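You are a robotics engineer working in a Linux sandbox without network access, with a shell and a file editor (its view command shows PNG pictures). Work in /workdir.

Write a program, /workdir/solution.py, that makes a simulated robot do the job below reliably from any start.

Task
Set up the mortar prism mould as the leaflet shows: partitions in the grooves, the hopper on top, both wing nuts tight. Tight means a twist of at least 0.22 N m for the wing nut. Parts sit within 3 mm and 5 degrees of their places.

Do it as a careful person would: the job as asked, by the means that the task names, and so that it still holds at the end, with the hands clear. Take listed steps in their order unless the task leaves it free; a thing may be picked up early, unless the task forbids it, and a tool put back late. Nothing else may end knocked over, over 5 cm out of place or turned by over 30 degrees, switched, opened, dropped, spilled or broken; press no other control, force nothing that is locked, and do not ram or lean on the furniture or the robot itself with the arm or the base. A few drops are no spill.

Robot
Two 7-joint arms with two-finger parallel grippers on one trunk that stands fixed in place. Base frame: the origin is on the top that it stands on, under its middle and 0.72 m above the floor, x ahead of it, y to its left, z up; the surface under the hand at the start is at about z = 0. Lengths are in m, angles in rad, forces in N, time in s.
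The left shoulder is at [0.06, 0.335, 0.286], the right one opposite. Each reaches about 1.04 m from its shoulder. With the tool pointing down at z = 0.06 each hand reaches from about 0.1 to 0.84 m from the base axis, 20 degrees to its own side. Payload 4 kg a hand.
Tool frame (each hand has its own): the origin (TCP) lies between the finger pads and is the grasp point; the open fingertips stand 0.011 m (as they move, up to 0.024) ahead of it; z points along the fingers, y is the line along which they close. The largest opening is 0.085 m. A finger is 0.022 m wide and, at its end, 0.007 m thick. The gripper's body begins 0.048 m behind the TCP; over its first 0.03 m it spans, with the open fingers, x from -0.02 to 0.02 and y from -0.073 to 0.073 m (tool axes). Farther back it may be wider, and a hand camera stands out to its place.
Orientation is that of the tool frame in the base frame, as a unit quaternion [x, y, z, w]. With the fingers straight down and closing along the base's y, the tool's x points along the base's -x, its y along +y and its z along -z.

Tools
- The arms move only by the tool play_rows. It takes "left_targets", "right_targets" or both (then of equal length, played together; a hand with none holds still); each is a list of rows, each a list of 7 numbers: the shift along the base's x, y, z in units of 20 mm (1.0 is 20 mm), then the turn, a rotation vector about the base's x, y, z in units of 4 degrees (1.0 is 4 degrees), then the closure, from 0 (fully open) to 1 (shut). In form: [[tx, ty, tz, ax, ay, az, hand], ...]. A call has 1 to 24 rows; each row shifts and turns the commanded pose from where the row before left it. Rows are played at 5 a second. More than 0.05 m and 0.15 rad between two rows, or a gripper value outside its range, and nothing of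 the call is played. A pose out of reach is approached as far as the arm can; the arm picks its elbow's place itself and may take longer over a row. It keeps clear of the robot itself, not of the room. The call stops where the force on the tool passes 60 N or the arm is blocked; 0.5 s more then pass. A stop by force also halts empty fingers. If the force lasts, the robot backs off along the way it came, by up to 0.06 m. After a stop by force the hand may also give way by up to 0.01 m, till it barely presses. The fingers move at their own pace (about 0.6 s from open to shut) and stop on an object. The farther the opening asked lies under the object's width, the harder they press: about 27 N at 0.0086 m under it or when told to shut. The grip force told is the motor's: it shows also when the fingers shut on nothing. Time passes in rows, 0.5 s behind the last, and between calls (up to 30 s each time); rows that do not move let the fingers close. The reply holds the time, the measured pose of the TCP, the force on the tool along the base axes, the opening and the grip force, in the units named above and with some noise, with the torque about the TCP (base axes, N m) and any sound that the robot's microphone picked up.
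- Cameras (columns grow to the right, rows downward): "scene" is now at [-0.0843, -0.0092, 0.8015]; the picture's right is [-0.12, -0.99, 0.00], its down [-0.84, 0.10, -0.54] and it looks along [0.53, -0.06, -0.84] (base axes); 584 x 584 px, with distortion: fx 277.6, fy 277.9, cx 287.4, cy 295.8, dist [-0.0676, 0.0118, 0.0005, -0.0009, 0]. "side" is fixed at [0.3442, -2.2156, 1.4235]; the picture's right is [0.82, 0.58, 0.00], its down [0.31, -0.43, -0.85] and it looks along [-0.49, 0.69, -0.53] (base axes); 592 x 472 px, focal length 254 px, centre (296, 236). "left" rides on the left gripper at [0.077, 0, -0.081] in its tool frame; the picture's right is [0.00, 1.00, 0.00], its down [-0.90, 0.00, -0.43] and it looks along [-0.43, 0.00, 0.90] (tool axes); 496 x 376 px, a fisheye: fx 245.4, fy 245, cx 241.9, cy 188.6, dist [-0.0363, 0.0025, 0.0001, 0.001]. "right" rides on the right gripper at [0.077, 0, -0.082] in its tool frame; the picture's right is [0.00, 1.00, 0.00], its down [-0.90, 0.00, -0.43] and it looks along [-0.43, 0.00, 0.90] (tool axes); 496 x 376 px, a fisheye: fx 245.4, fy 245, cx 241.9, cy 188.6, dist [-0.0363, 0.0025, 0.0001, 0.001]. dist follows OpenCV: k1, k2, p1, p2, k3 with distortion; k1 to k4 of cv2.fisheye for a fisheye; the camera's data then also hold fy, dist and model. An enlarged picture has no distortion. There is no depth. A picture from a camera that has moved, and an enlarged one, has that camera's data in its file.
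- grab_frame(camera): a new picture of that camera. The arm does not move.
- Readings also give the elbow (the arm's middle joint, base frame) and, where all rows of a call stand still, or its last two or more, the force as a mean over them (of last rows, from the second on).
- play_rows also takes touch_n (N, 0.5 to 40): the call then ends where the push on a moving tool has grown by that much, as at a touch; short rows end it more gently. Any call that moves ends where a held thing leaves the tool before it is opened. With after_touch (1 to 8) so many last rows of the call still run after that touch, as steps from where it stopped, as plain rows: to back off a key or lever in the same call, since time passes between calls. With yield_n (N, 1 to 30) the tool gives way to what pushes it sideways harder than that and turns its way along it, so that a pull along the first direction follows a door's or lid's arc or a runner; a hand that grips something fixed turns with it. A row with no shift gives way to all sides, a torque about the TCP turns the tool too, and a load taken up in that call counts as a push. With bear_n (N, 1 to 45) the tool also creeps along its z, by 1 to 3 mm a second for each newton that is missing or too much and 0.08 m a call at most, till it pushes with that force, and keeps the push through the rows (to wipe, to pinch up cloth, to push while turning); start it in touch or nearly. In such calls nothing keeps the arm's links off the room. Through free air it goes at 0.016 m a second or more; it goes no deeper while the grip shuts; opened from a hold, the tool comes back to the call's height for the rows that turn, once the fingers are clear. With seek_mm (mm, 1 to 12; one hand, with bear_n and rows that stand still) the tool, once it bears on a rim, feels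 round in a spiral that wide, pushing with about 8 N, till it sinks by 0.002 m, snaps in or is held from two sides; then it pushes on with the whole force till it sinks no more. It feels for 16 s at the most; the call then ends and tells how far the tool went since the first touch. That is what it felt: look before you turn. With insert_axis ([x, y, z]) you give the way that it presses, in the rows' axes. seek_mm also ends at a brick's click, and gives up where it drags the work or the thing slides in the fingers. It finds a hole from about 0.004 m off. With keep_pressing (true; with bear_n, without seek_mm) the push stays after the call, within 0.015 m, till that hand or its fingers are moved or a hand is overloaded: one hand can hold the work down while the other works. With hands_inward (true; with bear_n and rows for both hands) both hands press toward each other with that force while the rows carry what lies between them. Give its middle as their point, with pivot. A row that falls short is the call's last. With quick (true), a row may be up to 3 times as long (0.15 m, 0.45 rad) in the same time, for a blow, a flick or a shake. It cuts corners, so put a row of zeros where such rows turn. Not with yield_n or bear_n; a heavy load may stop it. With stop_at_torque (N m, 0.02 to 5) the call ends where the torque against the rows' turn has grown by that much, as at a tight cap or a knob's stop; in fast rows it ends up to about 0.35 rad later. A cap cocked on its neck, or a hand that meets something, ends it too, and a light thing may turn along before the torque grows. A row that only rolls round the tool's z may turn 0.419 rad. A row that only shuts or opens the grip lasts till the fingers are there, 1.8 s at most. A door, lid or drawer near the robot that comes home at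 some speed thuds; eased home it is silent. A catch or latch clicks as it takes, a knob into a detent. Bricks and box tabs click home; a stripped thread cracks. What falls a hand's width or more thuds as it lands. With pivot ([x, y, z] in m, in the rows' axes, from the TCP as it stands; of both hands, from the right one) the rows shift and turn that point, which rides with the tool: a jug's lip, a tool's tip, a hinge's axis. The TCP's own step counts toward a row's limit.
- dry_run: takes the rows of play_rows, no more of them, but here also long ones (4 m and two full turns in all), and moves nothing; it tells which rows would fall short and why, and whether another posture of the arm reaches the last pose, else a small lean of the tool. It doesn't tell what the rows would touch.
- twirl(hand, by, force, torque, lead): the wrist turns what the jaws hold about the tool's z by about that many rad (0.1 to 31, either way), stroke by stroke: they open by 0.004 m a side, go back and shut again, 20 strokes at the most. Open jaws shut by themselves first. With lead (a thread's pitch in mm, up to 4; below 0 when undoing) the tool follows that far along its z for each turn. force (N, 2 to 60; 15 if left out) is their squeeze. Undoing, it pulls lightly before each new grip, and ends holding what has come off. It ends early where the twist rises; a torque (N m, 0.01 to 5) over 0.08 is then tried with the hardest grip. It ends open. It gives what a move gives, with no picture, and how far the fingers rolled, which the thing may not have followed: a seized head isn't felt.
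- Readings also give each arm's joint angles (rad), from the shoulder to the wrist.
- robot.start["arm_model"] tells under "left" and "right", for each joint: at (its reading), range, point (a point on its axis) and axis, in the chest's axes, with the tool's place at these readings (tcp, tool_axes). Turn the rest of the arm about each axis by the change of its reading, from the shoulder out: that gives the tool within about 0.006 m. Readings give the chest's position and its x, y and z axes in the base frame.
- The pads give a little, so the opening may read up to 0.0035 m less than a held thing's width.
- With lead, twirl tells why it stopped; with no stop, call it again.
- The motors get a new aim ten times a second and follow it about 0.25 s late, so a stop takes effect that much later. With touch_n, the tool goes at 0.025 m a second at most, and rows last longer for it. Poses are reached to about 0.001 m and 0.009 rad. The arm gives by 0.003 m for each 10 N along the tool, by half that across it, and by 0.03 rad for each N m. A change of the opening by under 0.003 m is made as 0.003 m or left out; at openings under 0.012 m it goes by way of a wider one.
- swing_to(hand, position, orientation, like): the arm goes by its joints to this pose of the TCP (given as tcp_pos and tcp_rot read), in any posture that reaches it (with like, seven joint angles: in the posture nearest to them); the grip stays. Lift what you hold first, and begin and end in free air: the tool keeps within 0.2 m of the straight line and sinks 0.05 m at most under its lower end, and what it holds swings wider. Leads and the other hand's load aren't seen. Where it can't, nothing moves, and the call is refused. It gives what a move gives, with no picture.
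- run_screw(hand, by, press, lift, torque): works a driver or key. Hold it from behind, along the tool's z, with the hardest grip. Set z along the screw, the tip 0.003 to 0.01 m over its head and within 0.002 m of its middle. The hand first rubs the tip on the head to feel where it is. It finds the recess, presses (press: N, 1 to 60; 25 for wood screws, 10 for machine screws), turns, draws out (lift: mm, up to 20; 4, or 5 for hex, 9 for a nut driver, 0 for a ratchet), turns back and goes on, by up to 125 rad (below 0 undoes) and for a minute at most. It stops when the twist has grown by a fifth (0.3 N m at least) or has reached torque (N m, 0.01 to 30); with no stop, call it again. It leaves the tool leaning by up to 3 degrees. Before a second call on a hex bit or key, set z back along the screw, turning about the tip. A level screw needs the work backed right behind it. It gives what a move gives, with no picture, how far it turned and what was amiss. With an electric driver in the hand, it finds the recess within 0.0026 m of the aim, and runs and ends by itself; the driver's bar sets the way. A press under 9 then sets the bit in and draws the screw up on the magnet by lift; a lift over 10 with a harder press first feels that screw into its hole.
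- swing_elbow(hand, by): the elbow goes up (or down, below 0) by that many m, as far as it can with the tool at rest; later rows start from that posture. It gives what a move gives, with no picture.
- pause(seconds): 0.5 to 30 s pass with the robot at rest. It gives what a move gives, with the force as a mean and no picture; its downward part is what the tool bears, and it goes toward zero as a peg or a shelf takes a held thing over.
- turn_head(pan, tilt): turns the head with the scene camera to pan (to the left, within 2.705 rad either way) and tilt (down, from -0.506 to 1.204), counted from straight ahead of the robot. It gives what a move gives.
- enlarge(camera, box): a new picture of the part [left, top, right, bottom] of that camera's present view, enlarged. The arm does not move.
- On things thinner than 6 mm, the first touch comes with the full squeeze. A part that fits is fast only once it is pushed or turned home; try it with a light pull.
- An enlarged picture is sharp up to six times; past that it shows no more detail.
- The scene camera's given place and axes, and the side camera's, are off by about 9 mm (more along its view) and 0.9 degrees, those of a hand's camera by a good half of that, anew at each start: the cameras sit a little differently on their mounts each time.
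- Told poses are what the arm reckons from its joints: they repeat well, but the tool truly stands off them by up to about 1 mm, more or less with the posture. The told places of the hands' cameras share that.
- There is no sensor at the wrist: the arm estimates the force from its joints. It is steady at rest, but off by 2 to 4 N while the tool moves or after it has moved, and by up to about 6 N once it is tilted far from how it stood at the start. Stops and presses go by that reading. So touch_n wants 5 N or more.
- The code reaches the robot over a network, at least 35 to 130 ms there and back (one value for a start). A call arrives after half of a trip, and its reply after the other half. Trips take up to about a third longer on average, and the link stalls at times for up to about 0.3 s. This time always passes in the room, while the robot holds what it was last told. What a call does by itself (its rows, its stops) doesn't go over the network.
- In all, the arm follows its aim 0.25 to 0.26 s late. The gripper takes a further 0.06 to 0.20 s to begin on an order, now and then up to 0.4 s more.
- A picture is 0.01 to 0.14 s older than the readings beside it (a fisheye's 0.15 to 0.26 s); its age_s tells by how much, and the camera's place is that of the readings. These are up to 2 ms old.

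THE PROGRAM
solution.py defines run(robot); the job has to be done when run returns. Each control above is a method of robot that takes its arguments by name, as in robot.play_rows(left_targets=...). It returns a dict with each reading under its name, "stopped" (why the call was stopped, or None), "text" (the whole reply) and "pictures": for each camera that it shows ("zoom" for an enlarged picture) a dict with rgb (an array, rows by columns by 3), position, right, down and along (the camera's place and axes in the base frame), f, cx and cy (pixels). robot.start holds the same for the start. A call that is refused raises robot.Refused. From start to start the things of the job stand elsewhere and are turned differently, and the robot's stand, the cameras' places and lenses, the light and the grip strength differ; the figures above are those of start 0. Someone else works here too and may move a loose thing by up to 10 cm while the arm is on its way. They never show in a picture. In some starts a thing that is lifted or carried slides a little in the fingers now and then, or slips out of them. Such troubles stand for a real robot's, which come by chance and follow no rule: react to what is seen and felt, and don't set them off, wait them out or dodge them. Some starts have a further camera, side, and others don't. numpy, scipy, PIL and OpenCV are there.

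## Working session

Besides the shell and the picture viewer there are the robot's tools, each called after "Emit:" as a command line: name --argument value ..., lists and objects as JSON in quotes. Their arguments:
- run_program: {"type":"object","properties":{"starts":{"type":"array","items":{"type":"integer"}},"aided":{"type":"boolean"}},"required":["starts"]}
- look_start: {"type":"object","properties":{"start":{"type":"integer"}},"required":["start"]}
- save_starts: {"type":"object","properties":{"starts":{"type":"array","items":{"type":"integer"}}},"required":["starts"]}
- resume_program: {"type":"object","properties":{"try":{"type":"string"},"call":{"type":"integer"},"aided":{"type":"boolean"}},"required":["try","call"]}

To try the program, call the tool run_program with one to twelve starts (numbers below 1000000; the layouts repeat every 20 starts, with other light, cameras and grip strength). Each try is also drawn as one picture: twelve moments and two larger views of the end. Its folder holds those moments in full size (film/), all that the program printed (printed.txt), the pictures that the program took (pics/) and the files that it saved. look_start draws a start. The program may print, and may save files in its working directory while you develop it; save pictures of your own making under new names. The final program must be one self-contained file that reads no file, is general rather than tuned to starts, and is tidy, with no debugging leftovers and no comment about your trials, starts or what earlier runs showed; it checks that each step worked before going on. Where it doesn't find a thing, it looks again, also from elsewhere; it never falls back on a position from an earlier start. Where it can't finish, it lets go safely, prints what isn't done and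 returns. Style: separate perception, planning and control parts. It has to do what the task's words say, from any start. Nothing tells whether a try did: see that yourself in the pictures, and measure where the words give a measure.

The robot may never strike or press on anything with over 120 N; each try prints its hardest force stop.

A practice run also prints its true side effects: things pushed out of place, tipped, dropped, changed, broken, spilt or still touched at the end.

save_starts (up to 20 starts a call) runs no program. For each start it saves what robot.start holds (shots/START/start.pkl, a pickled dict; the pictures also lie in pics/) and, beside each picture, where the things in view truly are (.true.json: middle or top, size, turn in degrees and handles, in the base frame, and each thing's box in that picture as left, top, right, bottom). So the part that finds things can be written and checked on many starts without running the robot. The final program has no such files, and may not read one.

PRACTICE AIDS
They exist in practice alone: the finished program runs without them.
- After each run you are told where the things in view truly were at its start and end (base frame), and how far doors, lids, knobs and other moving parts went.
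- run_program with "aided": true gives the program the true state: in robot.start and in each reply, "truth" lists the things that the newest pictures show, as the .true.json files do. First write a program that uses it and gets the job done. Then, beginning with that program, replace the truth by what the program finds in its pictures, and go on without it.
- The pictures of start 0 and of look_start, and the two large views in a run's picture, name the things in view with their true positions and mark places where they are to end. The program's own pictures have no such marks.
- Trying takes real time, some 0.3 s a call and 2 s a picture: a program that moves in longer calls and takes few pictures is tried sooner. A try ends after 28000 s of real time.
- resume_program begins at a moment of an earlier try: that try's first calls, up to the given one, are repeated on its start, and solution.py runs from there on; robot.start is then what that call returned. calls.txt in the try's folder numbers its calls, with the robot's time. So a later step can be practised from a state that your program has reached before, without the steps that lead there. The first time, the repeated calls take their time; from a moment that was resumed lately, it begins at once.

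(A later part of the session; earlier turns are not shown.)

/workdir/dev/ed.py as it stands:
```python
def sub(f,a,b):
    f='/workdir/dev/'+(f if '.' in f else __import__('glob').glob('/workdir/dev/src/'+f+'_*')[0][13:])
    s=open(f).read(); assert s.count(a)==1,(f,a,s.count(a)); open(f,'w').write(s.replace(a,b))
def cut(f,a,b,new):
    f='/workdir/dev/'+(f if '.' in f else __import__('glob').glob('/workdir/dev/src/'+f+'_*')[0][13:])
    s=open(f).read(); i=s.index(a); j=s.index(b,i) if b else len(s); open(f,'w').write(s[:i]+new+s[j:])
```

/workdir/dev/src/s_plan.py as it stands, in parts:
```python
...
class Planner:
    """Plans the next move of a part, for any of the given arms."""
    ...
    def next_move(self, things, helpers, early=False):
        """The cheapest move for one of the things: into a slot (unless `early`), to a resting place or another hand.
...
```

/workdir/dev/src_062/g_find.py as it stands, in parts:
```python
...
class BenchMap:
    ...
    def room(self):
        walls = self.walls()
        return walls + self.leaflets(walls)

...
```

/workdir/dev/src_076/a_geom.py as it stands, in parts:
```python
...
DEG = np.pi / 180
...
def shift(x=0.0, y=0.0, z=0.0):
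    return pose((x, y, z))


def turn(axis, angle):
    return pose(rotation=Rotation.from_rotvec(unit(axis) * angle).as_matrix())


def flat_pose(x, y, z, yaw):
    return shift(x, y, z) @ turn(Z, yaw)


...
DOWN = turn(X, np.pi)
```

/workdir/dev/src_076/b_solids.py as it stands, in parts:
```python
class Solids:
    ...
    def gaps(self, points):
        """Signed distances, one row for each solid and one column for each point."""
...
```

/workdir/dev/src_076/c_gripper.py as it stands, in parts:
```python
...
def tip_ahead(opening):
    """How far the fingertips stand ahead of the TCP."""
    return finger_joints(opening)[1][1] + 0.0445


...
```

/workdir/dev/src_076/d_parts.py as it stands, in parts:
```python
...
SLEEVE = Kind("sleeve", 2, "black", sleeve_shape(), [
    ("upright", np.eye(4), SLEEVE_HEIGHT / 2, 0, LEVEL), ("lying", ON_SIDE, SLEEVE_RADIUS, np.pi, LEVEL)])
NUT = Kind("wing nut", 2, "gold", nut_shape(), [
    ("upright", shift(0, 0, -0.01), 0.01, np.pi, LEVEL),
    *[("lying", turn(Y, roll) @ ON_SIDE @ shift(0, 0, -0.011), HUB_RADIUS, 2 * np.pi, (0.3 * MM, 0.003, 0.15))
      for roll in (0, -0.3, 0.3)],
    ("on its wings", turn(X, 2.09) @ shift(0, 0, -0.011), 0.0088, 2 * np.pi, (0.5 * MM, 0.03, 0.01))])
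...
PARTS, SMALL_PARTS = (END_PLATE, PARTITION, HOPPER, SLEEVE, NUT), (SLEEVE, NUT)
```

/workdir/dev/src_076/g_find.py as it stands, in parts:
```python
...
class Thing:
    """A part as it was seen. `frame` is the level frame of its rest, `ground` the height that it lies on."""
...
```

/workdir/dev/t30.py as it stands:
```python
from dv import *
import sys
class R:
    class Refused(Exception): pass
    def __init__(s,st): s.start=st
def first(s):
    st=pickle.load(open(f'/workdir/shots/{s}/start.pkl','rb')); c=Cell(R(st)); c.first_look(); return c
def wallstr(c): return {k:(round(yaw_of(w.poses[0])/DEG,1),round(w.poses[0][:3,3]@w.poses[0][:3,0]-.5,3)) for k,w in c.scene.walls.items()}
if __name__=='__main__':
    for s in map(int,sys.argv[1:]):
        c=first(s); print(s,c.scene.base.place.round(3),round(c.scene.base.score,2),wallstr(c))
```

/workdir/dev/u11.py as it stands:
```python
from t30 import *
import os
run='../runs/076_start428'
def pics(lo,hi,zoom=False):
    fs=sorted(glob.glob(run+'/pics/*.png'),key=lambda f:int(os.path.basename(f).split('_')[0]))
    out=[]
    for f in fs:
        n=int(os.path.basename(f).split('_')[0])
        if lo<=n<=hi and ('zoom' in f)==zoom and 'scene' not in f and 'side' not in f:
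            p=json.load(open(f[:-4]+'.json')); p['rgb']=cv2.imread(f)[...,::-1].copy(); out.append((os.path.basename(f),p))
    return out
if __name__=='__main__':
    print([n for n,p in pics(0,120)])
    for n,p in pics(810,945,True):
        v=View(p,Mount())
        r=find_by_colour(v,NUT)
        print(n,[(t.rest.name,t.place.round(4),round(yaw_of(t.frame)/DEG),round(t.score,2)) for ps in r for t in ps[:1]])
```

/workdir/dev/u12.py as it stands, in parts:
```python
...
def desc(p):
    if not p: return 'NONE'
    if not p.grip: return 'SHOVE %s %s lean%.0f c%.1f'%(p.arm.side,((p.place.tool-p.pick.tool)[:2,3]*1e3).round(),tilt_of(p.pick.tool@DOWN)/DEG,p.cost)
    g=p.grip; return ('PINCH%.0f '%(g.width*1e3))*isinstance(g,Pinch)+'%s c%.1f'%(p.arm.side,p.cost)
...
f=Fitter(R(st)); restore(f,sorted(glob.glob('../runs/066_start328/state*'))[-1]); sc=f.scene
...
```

```bash
cd /workdir; cmp solution.py dev/final_076.py && echo same; wc solution.py; diff -r dev/src dev/src_076; ls; nproc; uptime
```

```text
same
  3410  20664 170297 solution.py
diff -r dev/src/s_plan.py dev/src_076/s_plan.py
276,277c276,277
<         for yaw, length in itertools.product(range(0, 360, 30 if kind in SMALL_PARTS else 90), (0.04, 0.08, 0.13)):
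<             heading = flat_pose(*thing.place, yaw_of(thing.frame) + yaw * DEG)
---
>         for yaw, length in itertools.product(np.arange(4) * np.pi / 2, (0.04, 0.08, 0.13)):
>             heading = flat_pose(*thing.place, yaw_of(thing.frame) + yaw)
__pycache__
dev
pics
runs
shots
solution.py
start0
2
 03:23:55 up 22:06,  0 users,  load average: 0.55, 0.46, 0.80
```

```bash
cd /workdir/dev; sed -n 225,320p src/s_plan.py; cat u15.py; cat final.sh; ls src
```

```text
                return plan
        return None

    def putting_away(self, arm, thing, grip):
        """The transfers that lay a thing, as the arm holds it, in a resting place."""
        flat = grip.across and thing.kind in THICKNESS
        for there in self.resting_places(thing, thing.rest if isinstance(grip, Pinch) else thing.kind.rests[flat]):
            if flat and (there.pose @ grip.tool)[2, 2] > 0:
                there = askew(thing.kind, there.pose @ HALF_TURN)
            place = self.placing(self.near(there.place, thing), there.pose, grip)
            if place and self.able(arm, thing, [lifted(place.tool), place.tool, place.way(place.tool)]):
                plan = Transfer(arm, thing, grip, None, place, place.cost)
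                plan.result = there
                yield plan

    def freeing(self, thing):
        """A transfer that fetches a small part out of a tight place, or None."""
        taking = self.taking(thing, pinches(thing.kind))
        if not taking:
            return None
        held = askew(thing.kind, taking.pick.tool @ inverse(taking.grip.tool))
        then = Planner(self.scene.supposing(thing, None), [taking.arm])
        plan = next(then.putting_away(taking.arm, held, taking.grip), None)
        if plan:
            plan.thing, plan.pick, plan.cost = thing, taking.pick, taking.cost
        return plan

    def pushing(self, thing, heading, length):
        """The move in which the shut fingers push a thing that far along the x of a level frame, or None."""
        solids, hand, by = self.near(thing.place, thing), gripper_spheres(0), length * heading[:3, 0]
        rear = apply(inverse(heading), thing.points)[:, 0].min()
        floor = max(thing.points[:, 2].min(), 0) + 2.5 * MM
        leans = [(0, 0), *itertools.product((20, 35, 45), range(0, 360, 45))]
        for (lean, bearing), spin in itertools.product(leans, np.arange(4) * np.pi / 2):
            slant = turn(turn(Z, bearing * DEG)[:3, 0], lean * DEG)
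            tool = heading @ shift(rear - 0.016) @ slant @ DOWN @ turn(Z, spin) @ shift(0, 0, -tip_ahead(0))
            tool = lifted(tool, floor - (apply(tool, hand.centres)[:, 2] - hand.radii).min())
            start, end = (Stance(T, 0, backed) for T in (tool, moved(tool, by + 0.008 * unit(by))))
            way_in, way_on = through([backed(tool), tool], 0.015), through([tool, end.tool, backed(end.tool)], 0.015)
            if body_gap(solids + thing.solids, hand, way_in).min() > 2 * MM < body_gap(solids, hand, way_on).min():
                plans = [Transfer(arm, thing, None, start, end,
                                  10 * length + lean / 30 + self.strain(arm, tool, end.tool))
                         for arm in self.arms if self.able(arm, thing, [backed(tool), tool, end.tool])]
                if plans:
                    return cheapest(plans)
        return None

    def shoving(self, thing):
        """The move that pushes a thing along the bench to where it can be taken, or None."""
        kind, solids, plans = thing.kind, self.near(thing.place, thing), []
        rest = kind.rests[1] if fallen_plate(thing) else thing.rest
        for yaw, length in itertools.product(range(0, 360, 30 if kind in SMALL_PARTS else 90), (0.04, 0.08, 0.13)):
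            heading = flat_pose(*thing.place, yaw_of(thing.frame) + yaw * DEG)
            there = Thing(kind, rest, moved(flat_pose(*thing.place, yaw_of(thing.frame)), length * heading[:3, 0]))
            if thing.points[:, 2].min() > 0.02 or overlap(there, solids) or not within_reach(there.place):
                continue
            then = Planner(self.scene.supposing(thing, there), self.arms)
            sequel = then.taking(there, edge_grips(kind) if fallen_plate(thing) else self.carrying(there))
            plan = sequel and self.pushing(thing, heading, length)
            if plan:
                plan.cost += sequel.cost / 2
                plans.append(plan)
        return cheapest(plans)

    def tightening(self, slot):
        """The transfer that takes a nut on its stud and only turns it, or None."""
        scene = copy.copy(self.scene)
        scene.steps = [[other for other in step if other is not slot] for step in scene.steps]
        solids = Planner(scene, self.arms).near(slot.thing.place, None)
        grip = grips_for(NUT)[0]
        nut = standing(NUT, flat_pose(*self.scene.seat(slot)[:2, 3], SLEEVE_TOP + MM, yaw_of(slot.thing.pose)))
        plans = [Transfer(arm, nut, grip, pick, pick, self.strain(arm, pick.tool, pick.tool, True))
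                 for pick in self.picks(solids, nut, grip) for arm in self.arms]
        for plan in plans:
            plan.slot = slot
        return cheapest(p for p in plans
                        if self.able(p.arm, None, [backed(p.pick.tool), p.pick.tool, *stroke(p.pick.tool)]))

    def taking(self, thing, grips):
        """The cheapest transfer that only takes a thing, or None."""
        solids, best = self.near(thing.place, thing), None
        for grip in sorted(grips, key=lambda grip: grip.cost):
            if best and best.cost < grip.cost + 3:
                break
            plans = [Transfer(arm, thing, grip, pick, None,
                              grip.cost + pick.cost / 2 + self.strain(arm, pick.tool, pick.tool))
                     for pick in self.picks(solids, thing, grip) for arm in self.arms]
            plans = [plan for plan in plans if not best or plan.cost < best.cost]
            best = cheapest([best] + [plan for plan in plans if self.can_pick(plan.arm, thing, plan.pick)])
        return best

    def loosenings(self, thing):
        """The transfers that take a plate by an end; first by the one that juts out over the bare bench."""
        if thing.kind not in THICKNESS or thing.place[2] > PLATE_HEIGHT + RACK_HEIGHT:
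            return []
        plans = [self.taking(thing, [grip for grip in end_grips(thing.kind) if grip.contact[0, 3] * side > 0])
from u13 import *
rng=np.random.default_rng(int(sys.argv[1]))
lys=[r for r in NUT.rests if r.name=='lying']
none=0;N=int(sys.argv[2]);T0=time.time()
for i in range(N):
    r=lys[rng.integers(len(lys))]; y=rng.choice([.148,.11,0,-.2]); yaw=rng.uniform(-135,-45); gap=rng.uniform(-.004,.004)
    x=.5
    for _ in range(4):
        t=Thing(NUT,r,flat_pose(x,y,r.lowest,yaw*DEG),.9,0); x+=sc.room.gaps(t.points).min()-gap
    sc.things=[t]; t0=time.time(); p=Planner(sc,f.arms).next_move([t],f.arms); none+=p is None
    print(lys.index(r),'%.3f %.3f %4.0f gap %.4f'%(x,y,yaw,gap),desc(p),round(time.time()-t0,1),flush=True)
print('none',none,'of',N,time.time()-T0)
#!/bin/bash
cd /workdir/dev; cat src/[a-y]_*.py | grep -vE '^\s*(say|truth|predicted)\(' > ../solution.py; python3 -m py_compile ../solution.py; grep -nE 'say\(|truth|predicted|six\(' ../solution.py; wc -l ../solution.py; date
a_geom.py
b_solids.py
c_gripper.py
d_parts.py
e_view.py
f_colour.py
g_find.py
h_parts.py
i_askew.py
p_kin.py
q_route.py
r_scene.py
s_plan.py
t_control.py
v_survey.py
w_skills.py
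y_job.py
```

```bash
cd /workdir; ls -t runs | head -15; grep -n "shov" solution.py
```

```text
076_start428
076_start424
076_start431
076_start433
076_start432
076_start429
076_start426
076_start430
076_start427
076_start425
076_start434
076_start435
075_start131
075_start141
075_start151
2333:    def shoving(self, thing):
2432:                (14, 11, self.shoving, [] if early else things)]
3242:    def shove(self, plan):
3258:            return self.shove(plan)
```

```bash
cd /workdir/dev; cat u13.py | head -40; sed -n 2405,2450p ../solution.py; sed -n 3236,3275p ../solution.py; grep -n "def pinches" -A42 ../solution.py; tail -25 ../runs/076_start428/printed.txt
```

```text
from u12 import *
f.scene=sc=sc.when_due(NUT); s=sc.steps[-1][0]; s.thing=standing(NUT,sc.seat(s))
room0=sc.room
def remap():
    views=[]
    for n,p in pics(1,112):
        arm=f.left if 'left' in n else f.right
        v=View(p,Mount()); views.append(View(p,Mount(),gripper_solids(.085).at(v.told@inverse(arm.lens_in_tool)),Spheres()))
    b=BenchMap(views); sc.walls={}; sc.map_room(b,0.005); show(sc.room); return b
if __name__=='__main__':
    b=remap()
    cv2.imwrite('/tmp/o.png',np.dstack([b.pale,b.bare,b.plain]).astype(np.uint8)*255)
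    sc.room=room0
    lys=[r for r in NUT.rests if r.name!='upright']
    for dx in (0,.004,.008,.012):
      for r in lys:
        t=Thing(NUT,r,flat_pose(.529+dx,.148,.009,-126*DEG),.9,0); sc.things=[t]; t0=time.time()
        print(dx,r.name,'gap',sc.room.gaps(t.points).min().round(4),desc(Planner(sc,f.arms).next_move([t],f.arms)),round(time.time()-t0,1))
                return Transfer(taker, standing(kind, T @ inverse(grip.tool)),
                                grip, Stance(T, opening, backed), None, grip.cost)
        return None

    def offers(self, giver):
        """Tool poses at which the giver holds out its plate, aslant, so that the other arm can take its faces."""
        side, (x, y, _) = np.sign(giver.kinematics.shoulder[1]), self.scene.base.place
        router = Router(giver.kinematics, BENCH + self.scene.obstacles(), Spheres([-X], 0), giver.hand())
        for aside, height, ahead, yaw in itertools.product((0.22, -0.22, 0), (0.14, 0.19), (0.03, 0.1), (0, np.pi)):
            part = shift(x + ahead, y + aside, height) @ turn(X, -side * OFFER_TILT) @ DOWN @ turn(Z, yaw)
            roll = np.arcsin(giver.held.in_tool[2, 2]) * np.sign(giver.held.in_tool[1, 2])
            tool = part @ turn(X, roll / 2)
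            postures = router.postures(tool, [backed(tool)]) if router.hand_gap([tool])[0] > 0.03 else ()
            if len(postures):
                centres, radii, _ = link_spheres(giver.kinematics, postures[:1])
                if self.taking_over(giver, tool, Spheres(centres[0], radii)):
                    yield tool

    def next_move(self, things, helpers, early=False):
        """The cheapest move for one of the things: into a slot (unless `early`), to a resting place or another hand.

        Each way of moving comes with the least that it can cost, and a surcharge for the moves that must follow it.
        """
        ways = [(0, 0, self.into_slot, [] if early else things),
                (4.5, 0.5, lambda thing: self.staging(thing, helpers), things),
                (7, 5, lambda thing: self.taking(thing, edge_grips(thing.kind)), list(filter(fallen_plate, things))),
                (8, 6.5, self.freeing, [thing for thing in things if thing.kind in SMALL_PARTS]),
                (14, 11, self.shoving, [] if early else things)]
        best = None
        for self.narrow, (least, surcharge, way, suited) in itertools.product((False, True), ways):
            for thing in suited:
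                plan = way(thing) if not best or best.cost > least + NARROW_COST * self.narrow + 2 else None
                if plan:
                    plan.cost += surcharge + NARROW_COST * self.narrow
                best = cheapest([best, plan])
        return best


# ======================================================================
# Control: one arm with its gripper and camera
# ======================================================================

JOINT_STEP = 0.17  # in one row; where a joint has to turn faster, the elbow goes astray


class Setback(Exception):
        self.release(arm, stance)
        self.confirm(arm, slot, nut)
        slot.tight = tight and slot.gap < SNUG
        if tight and not slot.tight:
            raise Setback("a wing nut binds above its sleeve")

    def shove(self, plan):
        """Push a thing along the bench, for as long as it slides easily. It has to be found anew after that."""
        arm, start = plan.arm, plan.pick.tool
        arm.set_opening(0)
        self.go(arm, [backed(start)], [start, plan.place.tool])
        if arm.move(start, 0.005, touch_n=TOUCH):
            arm.move(backed(arm.pose, 2 * MM))
        if arm.pose[2, 3] - start[2, 3] < np.ptp(plan.thing.points[:, 2]) - 4 * MM:
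            arm.move(lifted(plan.place.tool, arm.pose[2, 3] - start[2, 3]), 0.005, touch_n=SHOVE)
            arm.move(moved(arm.pose, -0.004 * unit(plan.place.tool[:3, 3] - start[:3, 3])))
        self.release(arm, plan.place)
        raise Lost(f"the {plan.thing.kind.name} had to be pushed out of a tight place")

    def perform(self, plan):
        arm = plan.arm
        if not plan.grip:
            return self.shove(plan)
        self.take_hold(plan)
        self.lift_out(arm, plan.pick, plan.thing)
        if not plan.place:
            return self.hand_over(arm)
        if not plan.slot:
            return self.lay_down(plan)
        self.insert(arm, plan.slot, plan.place.tool @ inverse(plan.grip.tool))
        part = arm.part
        self.release(arm, plan.place)
        self.confirm(arm, plan.slot, part)


# ======================================================================
# The job
# ======================================================================

MOST_MOVES, MOST_IDLE_MOVES, MOST_SETBACKS_IN_A_ROW = 120, 7, 10
2046:def pinches(kind):
2047-    """Pinches from all sides: on a sleeve's barrel or end faces; on a nut's hub, both its wing tips or one wing."""
2048-    if kind is SLEEVE:
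2049-        sites = [(shift(0, 0, z), 2 * SLEEVE_RADIUS, 0) for z in (0, 0.008)]
2050-        sites += [(shift(0.007) @ ON_SIDE, SLEEVE_HEIGHT, 0)]
2051-    else:
2052-        sites = [(shift(0, 0, HUB_HEIGHT / 2) @ turn(Z, yaw), 2 * HUB_RADIUS, 0) for yaw in (0, -0.5, 0.5)]
2053-        sites += [(shift(0, 0, 0.019) @ turn(Z, np.pi / 2), NUT_SPAN, 0.5),
2054-                  (shift(0.0172, 0, 0.0175), WING_THICKNESS, 0.5),
2055-                  (shift(0, 0.006, HUB_HEIGHT / 2) @ ON_SIDE, HUB_HEIGHT, 0)]
2056-    grips = [Pinch(site @ turn(Y, angle * DEG) @ side @ shift(aside), bite, width,
2057-                   cost + 100 * (abs(aside) + 0.01 - bite))
2058-             for (site, width, cost), angle, side, aside, bite in itertools.product(
2059-                 sites, range(0, 360, 15), (np.eye(4), HALF_TURN), (0, -0.007, 0.007), (0.01, 0.005))]
2060-    return [grip for grip in grips
2061-            if body_gap(kind.shape.solids, gripper_spheres(grip.width + 3 * MM), [grip.tool])[0] > -0.2 * MM]
2062-
2063-
2064-# ======================================================================
2065-# Planning: picking and placing
2066-# ======================================================================
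2067-
2068-APPROACH = 0.065
2069-AMPLE_GAP, LEAST_GAP = 5 * MM, 1.5 * MM
2070-CLUTTER_HEIGHT = 0.035
2071-STROKE, NARROW_COST = np.pi, 4
2072-MOST_LEAN, OFFER_TILT, HANDS_APART = 58 * DEG, 45 * DEG, 8 * MM
2073-
2074-
2075-def backed(tool, by=APPROACH):
2076-    return tool @ shift(0, 0, -by)
2077-
2078-
2079-def lifted(T, by=APPROACH):
2080-    return moved(T, by * Z)
2081-
2082-
2083-def stroke(tool):
2084-    """The poses through which the tool turns a nut, with some to spare."""
2085-    return [tool @ turn(Z, share * STROKE) for share in (0.55, 1.1)]
2086-
2087-
2088-class Stance:
Setback: the partition slipped out of the jaws.
Setback: the wing nut slipped out of the jaws.
Setback: the wing nut slipped out of the jaws.
Setback: the wing nut had to be pushed out of a tight place.
Setback: no part for this step can be found and taken.
Setback: no part for this step can be found and taken.
Setback: no part for this step can be found and taken.
Setback: no part for this step can be found and taken.
Setback: no part for this step can be found and taken.
Setback: no part for this step can be found and taken.
Setback: no part for this step can be found and taken.
Setback: no part for this step can be found and taken.
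Not done: wing nut not tight, wing nut not in place.
```

```bash
cd /workdir/dev; export OMP_NUM_THREADS=1
python3 - <<'E'
from ed import *
sub('s','''        for (lean, bearing), spin in itertools.product(leans, np.arange(4) * np.pi / 2):
            slant = turn(turn(Z, bearing * DEG)[:3, 0], lean * DEG)
            tool = heading @ shift(rear - 0.016) @ slant @ DOWN @ turn(Z, spin) @ shift(0, 0, -tip_ahead(0))
''','''        asides = (0, -0.007, 0.007) if thing.kind in SMALL_PARTS else (0,)
        for aside, (lean, bearing), spin in itertools.product(asides, leans, np.arange(4) * np.pi / 2):
            slant = turn(turn(Z, bearing * DEG)[:3, 0], lean * DEG)
            tool = heading @ shift(rear - 0.016, aside) @ slant @ DOWN @ turn(Z, spin) @ shift(0, 0, -tip_ahead(0))
''')
sub('s','''10 * length + lean / 30 + self.strain''','''10 * length + lean / 30 + 200 * abs(aside) + self.strain''')
E
cat build.sh; sed -n 1,15p u12.py; grep -n "import\|exec" u1[0-3].py | head -20
```

```text
#!/bin/bash
cd /workdir/dev; cat src/[a-y]_*.py "$@" > ../solution.py; python3 -m py_compile ../solution.py; date
from t30 import *
from u11 import pics
def fat_thing(a,b,*c): k=(BASE,*PARTS)[a]; return Thing(k,k.rests[b],*c) if b>=0 else askew(k,*c[:2])
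def restore(f,path):
    d=pickle.load(open(path,'rb')); sc=f.scene
    sc.room=Solids(**d['room']); sc.base=fat_thing(*d['base']); sc.things=[fat_thing(*t) for t in d['things']]; sc.spots,sc.elbow_room=d['spots']
    for s,(seat,t) in zip(sc.slots,d['slots']): s.seat,s.thing=seat,t and fat_thing(*t)
    for a,(e,b,pb) in zip(f.arms,d['arms']): a.mount.error,a.base_frame,a.parked_body=e,b,Spheres(**pb)
def desc(p):
    if not p: return 'NONE'
    if not p.grip: return 'SHOVE %s %s lean%.0f c%.1f'%(p.arm.side,((p.place.tool-p.pick.tool)[:2,3]*1e3).round(),tilt_of(p.pick.tool@DOWN)/DEG,p.cost)
    g=p.grip; return ('PINCH%.0f '%(g.width*1e3))*isinstance(g,Pinch)+'%s c%.1f'%(p.arm.side,p.cost)
st=pickle.load(open('/workdir/shots/8/start.pkl','rb'))
f=Fitter(R(st)); restore(f,sorted(glob.glob('../runs/066_start328/state*'))[-1]); sc=f.scene
def show(room):
u10.py:1:from dv import *
u10.py:2:import os
u11.py:1:from t30 import *
u11.py:2:import os
u12.py:1:from t30 import *
u12.py:2:from u11 import pics
u13.py:1:from u12 import *
```

```bash
cd /workdir/dev; export OMP_NUM_THREADS=1; head -12 dv.py; head -8 t30.py; (timeout 200 python3 u15.py 0 12 > /tmp/a.txt 2>&1 & timeout 200 python3 u15.py 1 12 > /tmp/b.txt 2>&1; wait); cat /tmp/a.txt /tmp/b.txt
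```

```text
import glob,pickle,json,time
exec(''.join(open(f).read() for f in sorted(glob.glob('/workdir/dev/src/[a-y]_*.py'))))
from util import start,truth,save,grid
np.set_printoptions(precision=4,suppress=True,linewidth=170)
def ortho(v,T,x0,x1,y0,y1,z=0,res=0.0005,gridstep=None):
    xs=np.arange(x0,x1,res); ys=np.arange(y1,y0,-res)
    P=np.stack(np.broadcast_arrays(xs[None,:],ys[:,None],z),-1)
    im=sample(v.rgb,v.project(apply(T,P))).copy()
    if gridstep:
        for x in np.arange(np.ceil(x0/gridstep),x1/gridstep)*gridstep:
            for y in np.arange(np.ceil(y0/gridstep),y1/gridstep)*gridstep:
                cv2.circle(im,(round((x-x0)/res),round((y1-y)/res)),1 if abs(x)>1e-6 and abs(y)>1e-6 else 2,(0,255,255),-1)
from dv import *
import sys
class R:
    class Refused(Exception): pass
    def __init__(s,st): s.start=st
def first(s):
    st=pickle.load(open(f'/workdir/shots/{s}/start.pkl','rb')); c=Cell(R(st)); c.first_look(); return c
def wallstr(c): return {k:(round(yaw_of(w.poses[0])/DEG,1),round(w.poses[0][:3,3]@w.poses[0][:3,0]-.5,3)) for k,w in c.scene.walls.items()}
[ 1.247 -0.011  0.95 ] [0.505 2.005 1.055] [ 0.  0. -0.]
[0.012 0.953 0.95 ] [0.505 2.005 1.055] [ 0.  0. 89.]
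[ 0.619 -0.719  0.133] [0.02  0.079 0.155] [ -34.   -0. -176.]
[ 0.699 -0.719  0.14 ] [0.055 0.079 0.145] [  -0.   -0. -180.]
[ 0.624 -0.04   0.133] [0.02  0.226 0.155] [ 34.  -0. 176.]
[ 0.704 -0.041  0.14 ] [0.055 0.226 0.145] [  0.   0. 179.]
[('end plate', True), ('end plate', True), ('partition', True), ('partition', True), ('partition', True), ('partition', False), ('hopper', False), ('sleeve', False), ('sleeve', False), ('wing nut', False), ('wing nut', False)] ['upright', 'lying', 'lying', 'lying', 'on its wings']
2 0.542 0.000 -111 gap -0.0037 SHOVE right [-14.  87.] lean20 c18.1 8.6
0 0.537 0.148  -62 gap 0.0033 PINCH42 left c10.6 0.3
1 0.538 0.000  -69 gap 0.0003 SHOVE left [-14. -87.] lean20 c16.6 8.4
1 0.539 -0.200  -62 gap -0.0040 SHOVE right [  -4. -138.] lean20 c16.7 8.5
1 0.532 -0.200 -132 gap 0.0018 SHOVE right [-18. -86.] lean20 c16.2 7.7
2 0.540 0.148  -57 gap 0.0003 SHOVE left [-4. 88.] lean20 c16.5 7.9
0 0.545 0.110  -97 gap -0.0038 PINCH42 left c10.5 0.3
0 0.540 0.148  -75 gap 0.0012 PINCH42 left c9.9 0.4
0 0.534 0.000 -100 gap 0.0040 PINCH42 right c9.8 0.2
2 0.534 -0.200  -73 gap 0.0012 SHOVE right [-20. -86.] lean20 c17.4 9.4
2 0.542 0.000 -100 gap -0.0029 SHOVE left [-15. -87.] lean20 c18.1 8.4
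1 0.540 0.000  -88 gap -0.0015 SHOVE right [ -5. 138.] lean20 c17.9 7.9
none 0 of 12 67.94829249382019
[ 1.247 -0.011  0.95 ] [0.505 2.005 1.055] [ 0.  0. -0.]
[0.012 0.953 0.95 ] [0.505 2.005 1.055] [ 0.  0. 89.]
[ 0.619 -0.719  0.133] [0.02  0.079 0.155] [ -34.   -0. -176.]
[ 0.699 -0.719  0.14 ] [0.055 0.079 0.145] [  -0.   -0. -180.]
[ 0.624 -0.04   0.133] [0.02  0.226 0.155] [ 34.  -0. 176.]
[ 0.704 -0.041  0.14 ] [0.055 0.226 0.145] [  0.   0. 179.]
[('end plate', True), ('end plate', True), ('partition', True), ('partition', True), ('partition', True), ('partition', False), ('hopper', False), ('sleeve', False), ('sleeve', False), ('wing nut', False), ('wing nut', False)] ['upright', 'lying', 'lying', 'lying', 'on its wings']
1 0.541 0.000  -49 gap -0.0028 SHOVE right [-16.  87.] lean20 c17.6 9.1
2 0.536 -0.200 -107 gap -0.0006 SHOVE right [-11.  47.] lean20 c17.4 10.0
0 0.535 -0.200  -98 gap 0.0004 PINCH42 right c9.5 0.3
0 0.540 0.148  -67 gap 0.0003 PINCH42 left c10.6 0.3
2 0.542 0.110  -64 gap -0.0016 SHOVE left [ 10. 138.] lean35 c18.0 7.2
0 0.541 0.110 -123 gap -0.0008 SHOVE left [  7. 138.] lean20 c16.8 7.4
2 0.539 0.148 -111 gap 0.0020 SHOVE left [-13.  87.] lean20 c16.1 9.0
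0 0.536 0.110  -91 gap 0.0038 PINCH42 left c9.6 0.2
2 0.534 -0.200  -70 gap 0.0003 SHOVE right [-15. -87.] lean20 c16.1 8.0
2 0.536 0.110 -121 gap 0.0038 left c9.3 1.4
1 0.537 0.000 -125 gap 0.0010 SHOVE left [ -11. -138.] lean20 c18.1 7.8
1 0.531 -0.200  -80 gap 0.0033 SHOVE right [-16. -45.] lean35 c16.2 9.8
none 0 of 12 70.52593040466309
```

```bash
cd /workdir/dev; export OMP_NUM_THREADS=1; cat > u16.py <<'E'
from u13 import *
# small parts next to the leaflet, the mould and in the open: is there a plan, and how long does it take?
rng=np.random.default_rng(int(sys.argv[1])); none=0; N=int(sys.argv[2])
for i in range(N):
    kind=NUT if sys.argv[3]=='nut' else SLEEVE
    r=kind.rests[rng.integers(len(kind.rests))]; y=rng.choice([.148,.11,0,-.2]); yaw=rng.uniform(-180,180); gap=rng.uniform(-.003,.003)
    x=.5
    for _ in range(4):
        t=Thing(kind,r,flat_pose(x,y,r.lowest,yaw*DEG),.9,0); x+=sc.room.gaps(t.points).min()-gap
    sc.things=[t]; t0=time.time(); p=Planner(sc,f.arms).next_move([t],f.arms); none+=p is None
    print(r.name,'%.3f %.3f %4.0f gap %.4f'%(x,y,yaw,gap),desc(p),round(time.time()-t0,1),flush=True)
print('none',none,'of',N)
E
(timeout 150 python3 u16.py 0 24 nut > /tmp/a.txt 2>&1 & timeout 150 python3 u16.py 1 14 sleeve > /tmp/b.txt 2>&1; wait); tail -n +8 /tmp/a.txt; tail -n +8 /tmp/b.txt; grep -n "^SHOVE\|SHOVE *=\|SHOVE,\|, SHOVE" src/*.py
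```

```text
on its wings 0.541 0.000  -83 gap -0.0028 left c8.8 2.2
upright 0.541 0.148  113 gap 0.0025 PINCH4 left c9.6 0.8
lying 0.538 0.000   83 gap 0.0003 left c9.4 1.9
lying 0.531 -0.200  114 gap -0.0030 right c9.2 2.5
lying 0.528 -0.200 -168 gap 0.0014 left c7.2 2.0
on its wings 0.532 0.148  131 gap 0.0002 left c8.2 0.7
upright 0.541 0.110  -28 gap -0.0028 PINCH4 left c9.0 0.3
upright 0.543 0.148   61 gap 0.0009 PINCH4 left c9.7 0.3
lying 0.535 0.000  -42 gap 0.0030 left c10.5 1.9
on its wings 0.529 -0.200   67 gap 0.0009 SHOVE right [ 10. -87.] lean20 c16.7 6.2
on its wings 0.540 0.000  -40 gap -0.0022 left c8.7 2.1
lying 0.535 0.000    9 gap -0.0011 left c6.0 0.9
lying 0.527 0.110  140 gap 0.0026 right c6.6 1.1
lying 0.535 0.110   26 gap -0.0011 left c7.0 4.8
lying 0.539 0.000  -58 gap -0.0007 NONE 13.3
lying 0.534 -0.200  -98 gap 0.0007 PINCH42 right c9.5 0.2
upright 0.542 0.148  120 gap 0.0017 PINCH4 left c9.4 0.3
lying 0.535 0.148  136 gap -0.0026 left c6.5 1.8
lying 0.540 0.110 -126 gap -0.0003 SHOVE left [ -9. -88.] lean20 c16.7 8.6
on its wings 0.538 -0.200  -97 gap -0.0027 left c9.1 4.0
lying 0.543 0.110 -109 gap -0.0025 SHOVE left [-17.  86.] lean20 c17.8 7.7
lying 0.537 0.000  -72 gap 0.0010 SHOVE right [-27.  84.] lean20 c17.8 7.8
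on its wings 0.532 0.148  159 gap -0.0008 left c7.8 1.8
lying 0.529 0.148   46 gap 0.0026 left c6.6 1.1
none 1 of 24
src/w_skills.py:7:TOUCH, PUSH, SHOVE = 9, 10, 15
```

```bash
cd /workdir/dev; cat /tmp/b.txt | cut -c1-200; grep -n "def when_due" -A16 src/r_scene.py; grep -n "def carrying" -A16 src/s_plan.py
```

```text
127:    def when_due(self, kind):
128-        """This scene as it will be when the turn of that kind of part has come."""
129-        scene = copy.copy(self)
130-        scene.steps = [[copy.copy(slot) for slot in step] for step in self.steps]
131-        for slot in itertools.takewhile(lambda slot: slot.kind is not kind, scene.slots):
132-            slot.thing = slot.thing or standing(slot.kind, scene.seat(slot))
133-            scene.things = [thing for thing in scene.things if thing.kind is not slot.kind]
134-        return scene
135-
136-
137-def standing(kind, part, score=1.0):
138-    """The thing for an upright part at that pose."""
139-    rest = kind.rests[0]
140-    frame = part @ inverse(rest.lay)
141-    return Thing(kind, rest, frame, score, frame[2, 3] - rest.height)
142-
143-
180:    def carrying(thing):
181-        """The grips in which a thing can be carried to a resting place."""
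182-        return (tipping_grips if thing.kind in SMALL_PARTS and thing.rest.name != "upright" else grips_for)(thing.kind)
183-
184-    def graspable(self, thing, worst=np.inf):
185-        solids = self.near(thing.place, thing)
186-        return any(pick.cost + grip.cost < worst and self.able(arm, thing, [backed(pick.tool), pick.tool])
187-                   for grip in self.carrying(thing) for pick in self.picks(solids, thing, grip) for arm in self.arms)
188-
189-    def resting_places(self, thing, rest):
190-        """The thing as it could rest on the bare bench or base plate; handy places first."""
191-        scene, solids = self.scene, self.scene.obstacles(thing)
192-        seats = np.array([scene.seat(slot)[:3, 3]
193-                          for slot in scene.vacant(thing.kind)[:1] if thing.kind is not PARTITION]
194-                         or [scene.base.place])
195-        spots, room = scene.spots[scene.elbow_room > 0.045], scene.elbow_room[scene.elbow_room > 0.045]
196-        way = np.linalg.norm(spots - seats[0], axis=1) + 0.5 * np.linalg.norm(spots - thing.place, axis=1)
```

```bash
cd /workdir/dev; export OMP_NUM_THREADS=1
cat > u17.py <<'E'
import faulthandler; faulthandler.dump_traceback_later(25,exit=False)
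from u13 import *
rng=np.random.default_rng(1); kind=SLEEVE
if sys.argv[1]=='due':
    for st_ in sc.steps[-2:]:
        for s in st_: s.thing=None
print([(s.kind.name,bool(s.thing)) for s in sc.slots],flush=True)
for i in range(14):
    r=kind.rests[rng.integers(len(kind.rests))]; y=rng.choice([.148,.11,0,-.2]); yaw=rng.uniform(-180,180); gap=rng.uniform(-.003,.003)
    x=.5
    for _ in range(4):
        t=Thing(kind,r,flat_pose(x,y,r.lowest,yaw*DEG),.9,0); x+=sc.room.gaps(t.points).min()-gap
    print('case',r.name,x,y,yaw,flush=True)
    sc.things=[t]; t0=time.time(); p=Planner(sc,f.arms).next_move([t],f.arms)
    print(r.name,'%.3f %.3f %4.0f gap %.4f'%(x,y,yaw,gap),desc(p),round(time.time()-t0,1),flush=True)
E
(timeout 45 python3 u17.py due > /tmp/a.txt 2>&1 & timeout 30 python3 u17.py asis > /tmp/b.txt 2>&1; wait); tail -n +7 /tmp/a.txt | cut -c1-220; echo ------; tail -n +7 /tmp/b.txt | cut -c1-220
```

```text
[('end plate', True), ('end plate', True), ('partition', True), ('partition', True), ('partition', True), ('partition', False), ('hopper', False), ('sleeve', False), ('sleeve', False), ('wing nut', False), ('wing nut', F
[('end plate', True), ('end plate', True), ('partition', True), ('partition', True), ('partition', True), ('partition', True), ('hopper', True), ('sleeve', False), ('sleeve', False), ('wing nut', False), ('wing nut', Fal
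case upright 0.5410942538283383 0.0 162.16693067733672
upright 0.541 0.000  162 gap -0.0021 right c6.7 3.5
case lying 0.5329962040691537 -0.2 -67.74067727622524
lying 0.533 -0.200  -68 gap -0.0005 right c6.8 1.6
case upright 0.5350078640322274 -0.2 -32.688310907101936
upright 0.535 -0.200  -33 gap 0.0003 right c3.6 1.1
case upright 0.5411339881237482 0.148 91.26471912293039
upright 0.541 0.148   91 gap 0.0002 left c3.8 1.2
case lying 0.5395161138062488 0.11 103.83433323422554
lying 0.540 0.110  104 gap -0.0012 right c6.3 1.4
case upright 0.5413661471784578 0.11 -131.7449889910207
upright 0.541 0.110 -132 gap -0.0006 left c5.2 1.9
case lying 0.5376027137373827 0.148 -85.56719744093418
lying 0.538 0.148  -86 gap 0.0015 right c5.5 1.0
case upright 0.5376288429055978 0.11 -5.3312492046113675
upright 0.538 0.110   -5 gap 0.0029 left c2.7 0.5
case lying 0.5328019523049783 -0.2 80.92437867847212
lying 0.533 -0.200   81 gap 0.0002 right c4.9 1.0
case lying 0.5346947252567182 0.11 -122.16527684095433
lying 0.535 0.110 -122 gap 0.0028 right c7.1 1.4
case upright 0.5379984569088677 0.0 -138.2883795105227
upright 0.538 0.000 -138 gap 0.0007 left c4.8 1.4
case upright 0.5326155095401625 -0.2 40.68118837909458
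upright 0.533 -0.200   41 gap 0.0025 right c4.1 1.6
case upright 0.5416442380462274 0.148 10.292134773607785
upright 0.542 0.148   10 gap -0.0002 left c5.1 1.6
case upright 0.5390975682364323 0.148 50.87814089017499
upright 0.539 0.148   51 gap 0.0021 left c3.8 1.4
------
[('end plate', True), ('end plate', True), ('partition', True), ('partition', True), ('partition', True), ('partition', False), ('hopper', False), ('sleeve', False), ('sleeve', False), ('wing nut', False), ('wing nut', F
[('end plate', True), ('end plate', True), ('partition', True), ('partition', True), ('partition', True), ('partition', True), ('hopper', True), ('sleeve', True), ('sleeve', True), ('wing nut', True), ('wing nut', False)
case upright 0.5410942538283383 0.0 162.16693067733672
Timeout (0:00:25)!
Thread 0x00007fa185d26780 (most recent call first):
  File "<string>", line 1530 in sphere_gap
  File "<string>", line 1605 in link_gap
  File "<string>", line 1640 in postures
  File "<string>", line 2161 in able
  File "<string>", line 2164 in can_pick
  File "<string>", line 2226 in <genexpr>
  File "<string>", line 2226 in transfer
  File "<string>", line 2284 in staging
  File "<string>", line 2432 in <lambda>
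  File "<string>", line 2439 in next_move
  File "/workdir/dev/u17.py", line 14 in <module>
```

```bash
cd /workdir/dev; ./final.sh; awk 'length>120{print FILENAME": "FNR}' ../solution.py; diff final_076.py ../solution.py; cp ../solution.py final_077.py; rm -rf src_077; cp -r src src_077; grep -n "^def shift" -A4 ../solution.py; grep -nE "open\(|pickle|imwrite|truth|import os" ../solution.py; df -h /workdir | tail -1
```

```text
3411 ../solution.py
2319c2319,2320
<         for (lean, bearing), spin in itertools.product(leans, np.arange(4) * np.pi / 2):
---
>         asides = (0, -0.007, 0.007) if thing.kind in SMALL_PARTS else (0,)
>         for aside, (lean, bearing), spin in itertools.product(asides, leans, np.arange(4) * np.pi / 2):
2321c2322
<             tool = heading @ shift(rear - 0.016) @ slant @ DOWN @ turn(Z, spin) @ shift(0, 0, -tip_ahead(0))
---
>             tool = heading @ shift(rear - 0.016, aside) @ slant @ DOWN @ turn(Z, spin) @ shift(0, 0, -tip_ahead(0))
2327c2328
<                                   10 * length + lean / 30 + self.strain(arm, tool, end.tool))
---
>                                   10 * length + lean / 30 + 200 * abs(aside) + self.strain(arm, tool, end.tool))
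2337,2338c2338,2339
<         for yaw, length in itertools.product(np.arange(4) * np.pi / 2, (0.04, 0.08, 0.13)):
<             heading = flat_pose(*thing.place, yaw_of(thing.frame) + yaw)
---
>         for yaw, length in itertools.product(range(0, 360, 30 if kind in SMALL_PARTS else 90), (0.04, 0.08, 0.13)):
>             heading = flat_pose(*thing.place, yaw_of(thing.frame) + yaw * DEG)
39:def shift(x=0.0, y=0.0, z=0.0):
40-    return pose((x, y, z))
41-
42-
43-def turn(axis, angle):
/dev/vda        252G   21G   61G  26% /
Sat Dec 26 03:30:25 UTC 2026
```

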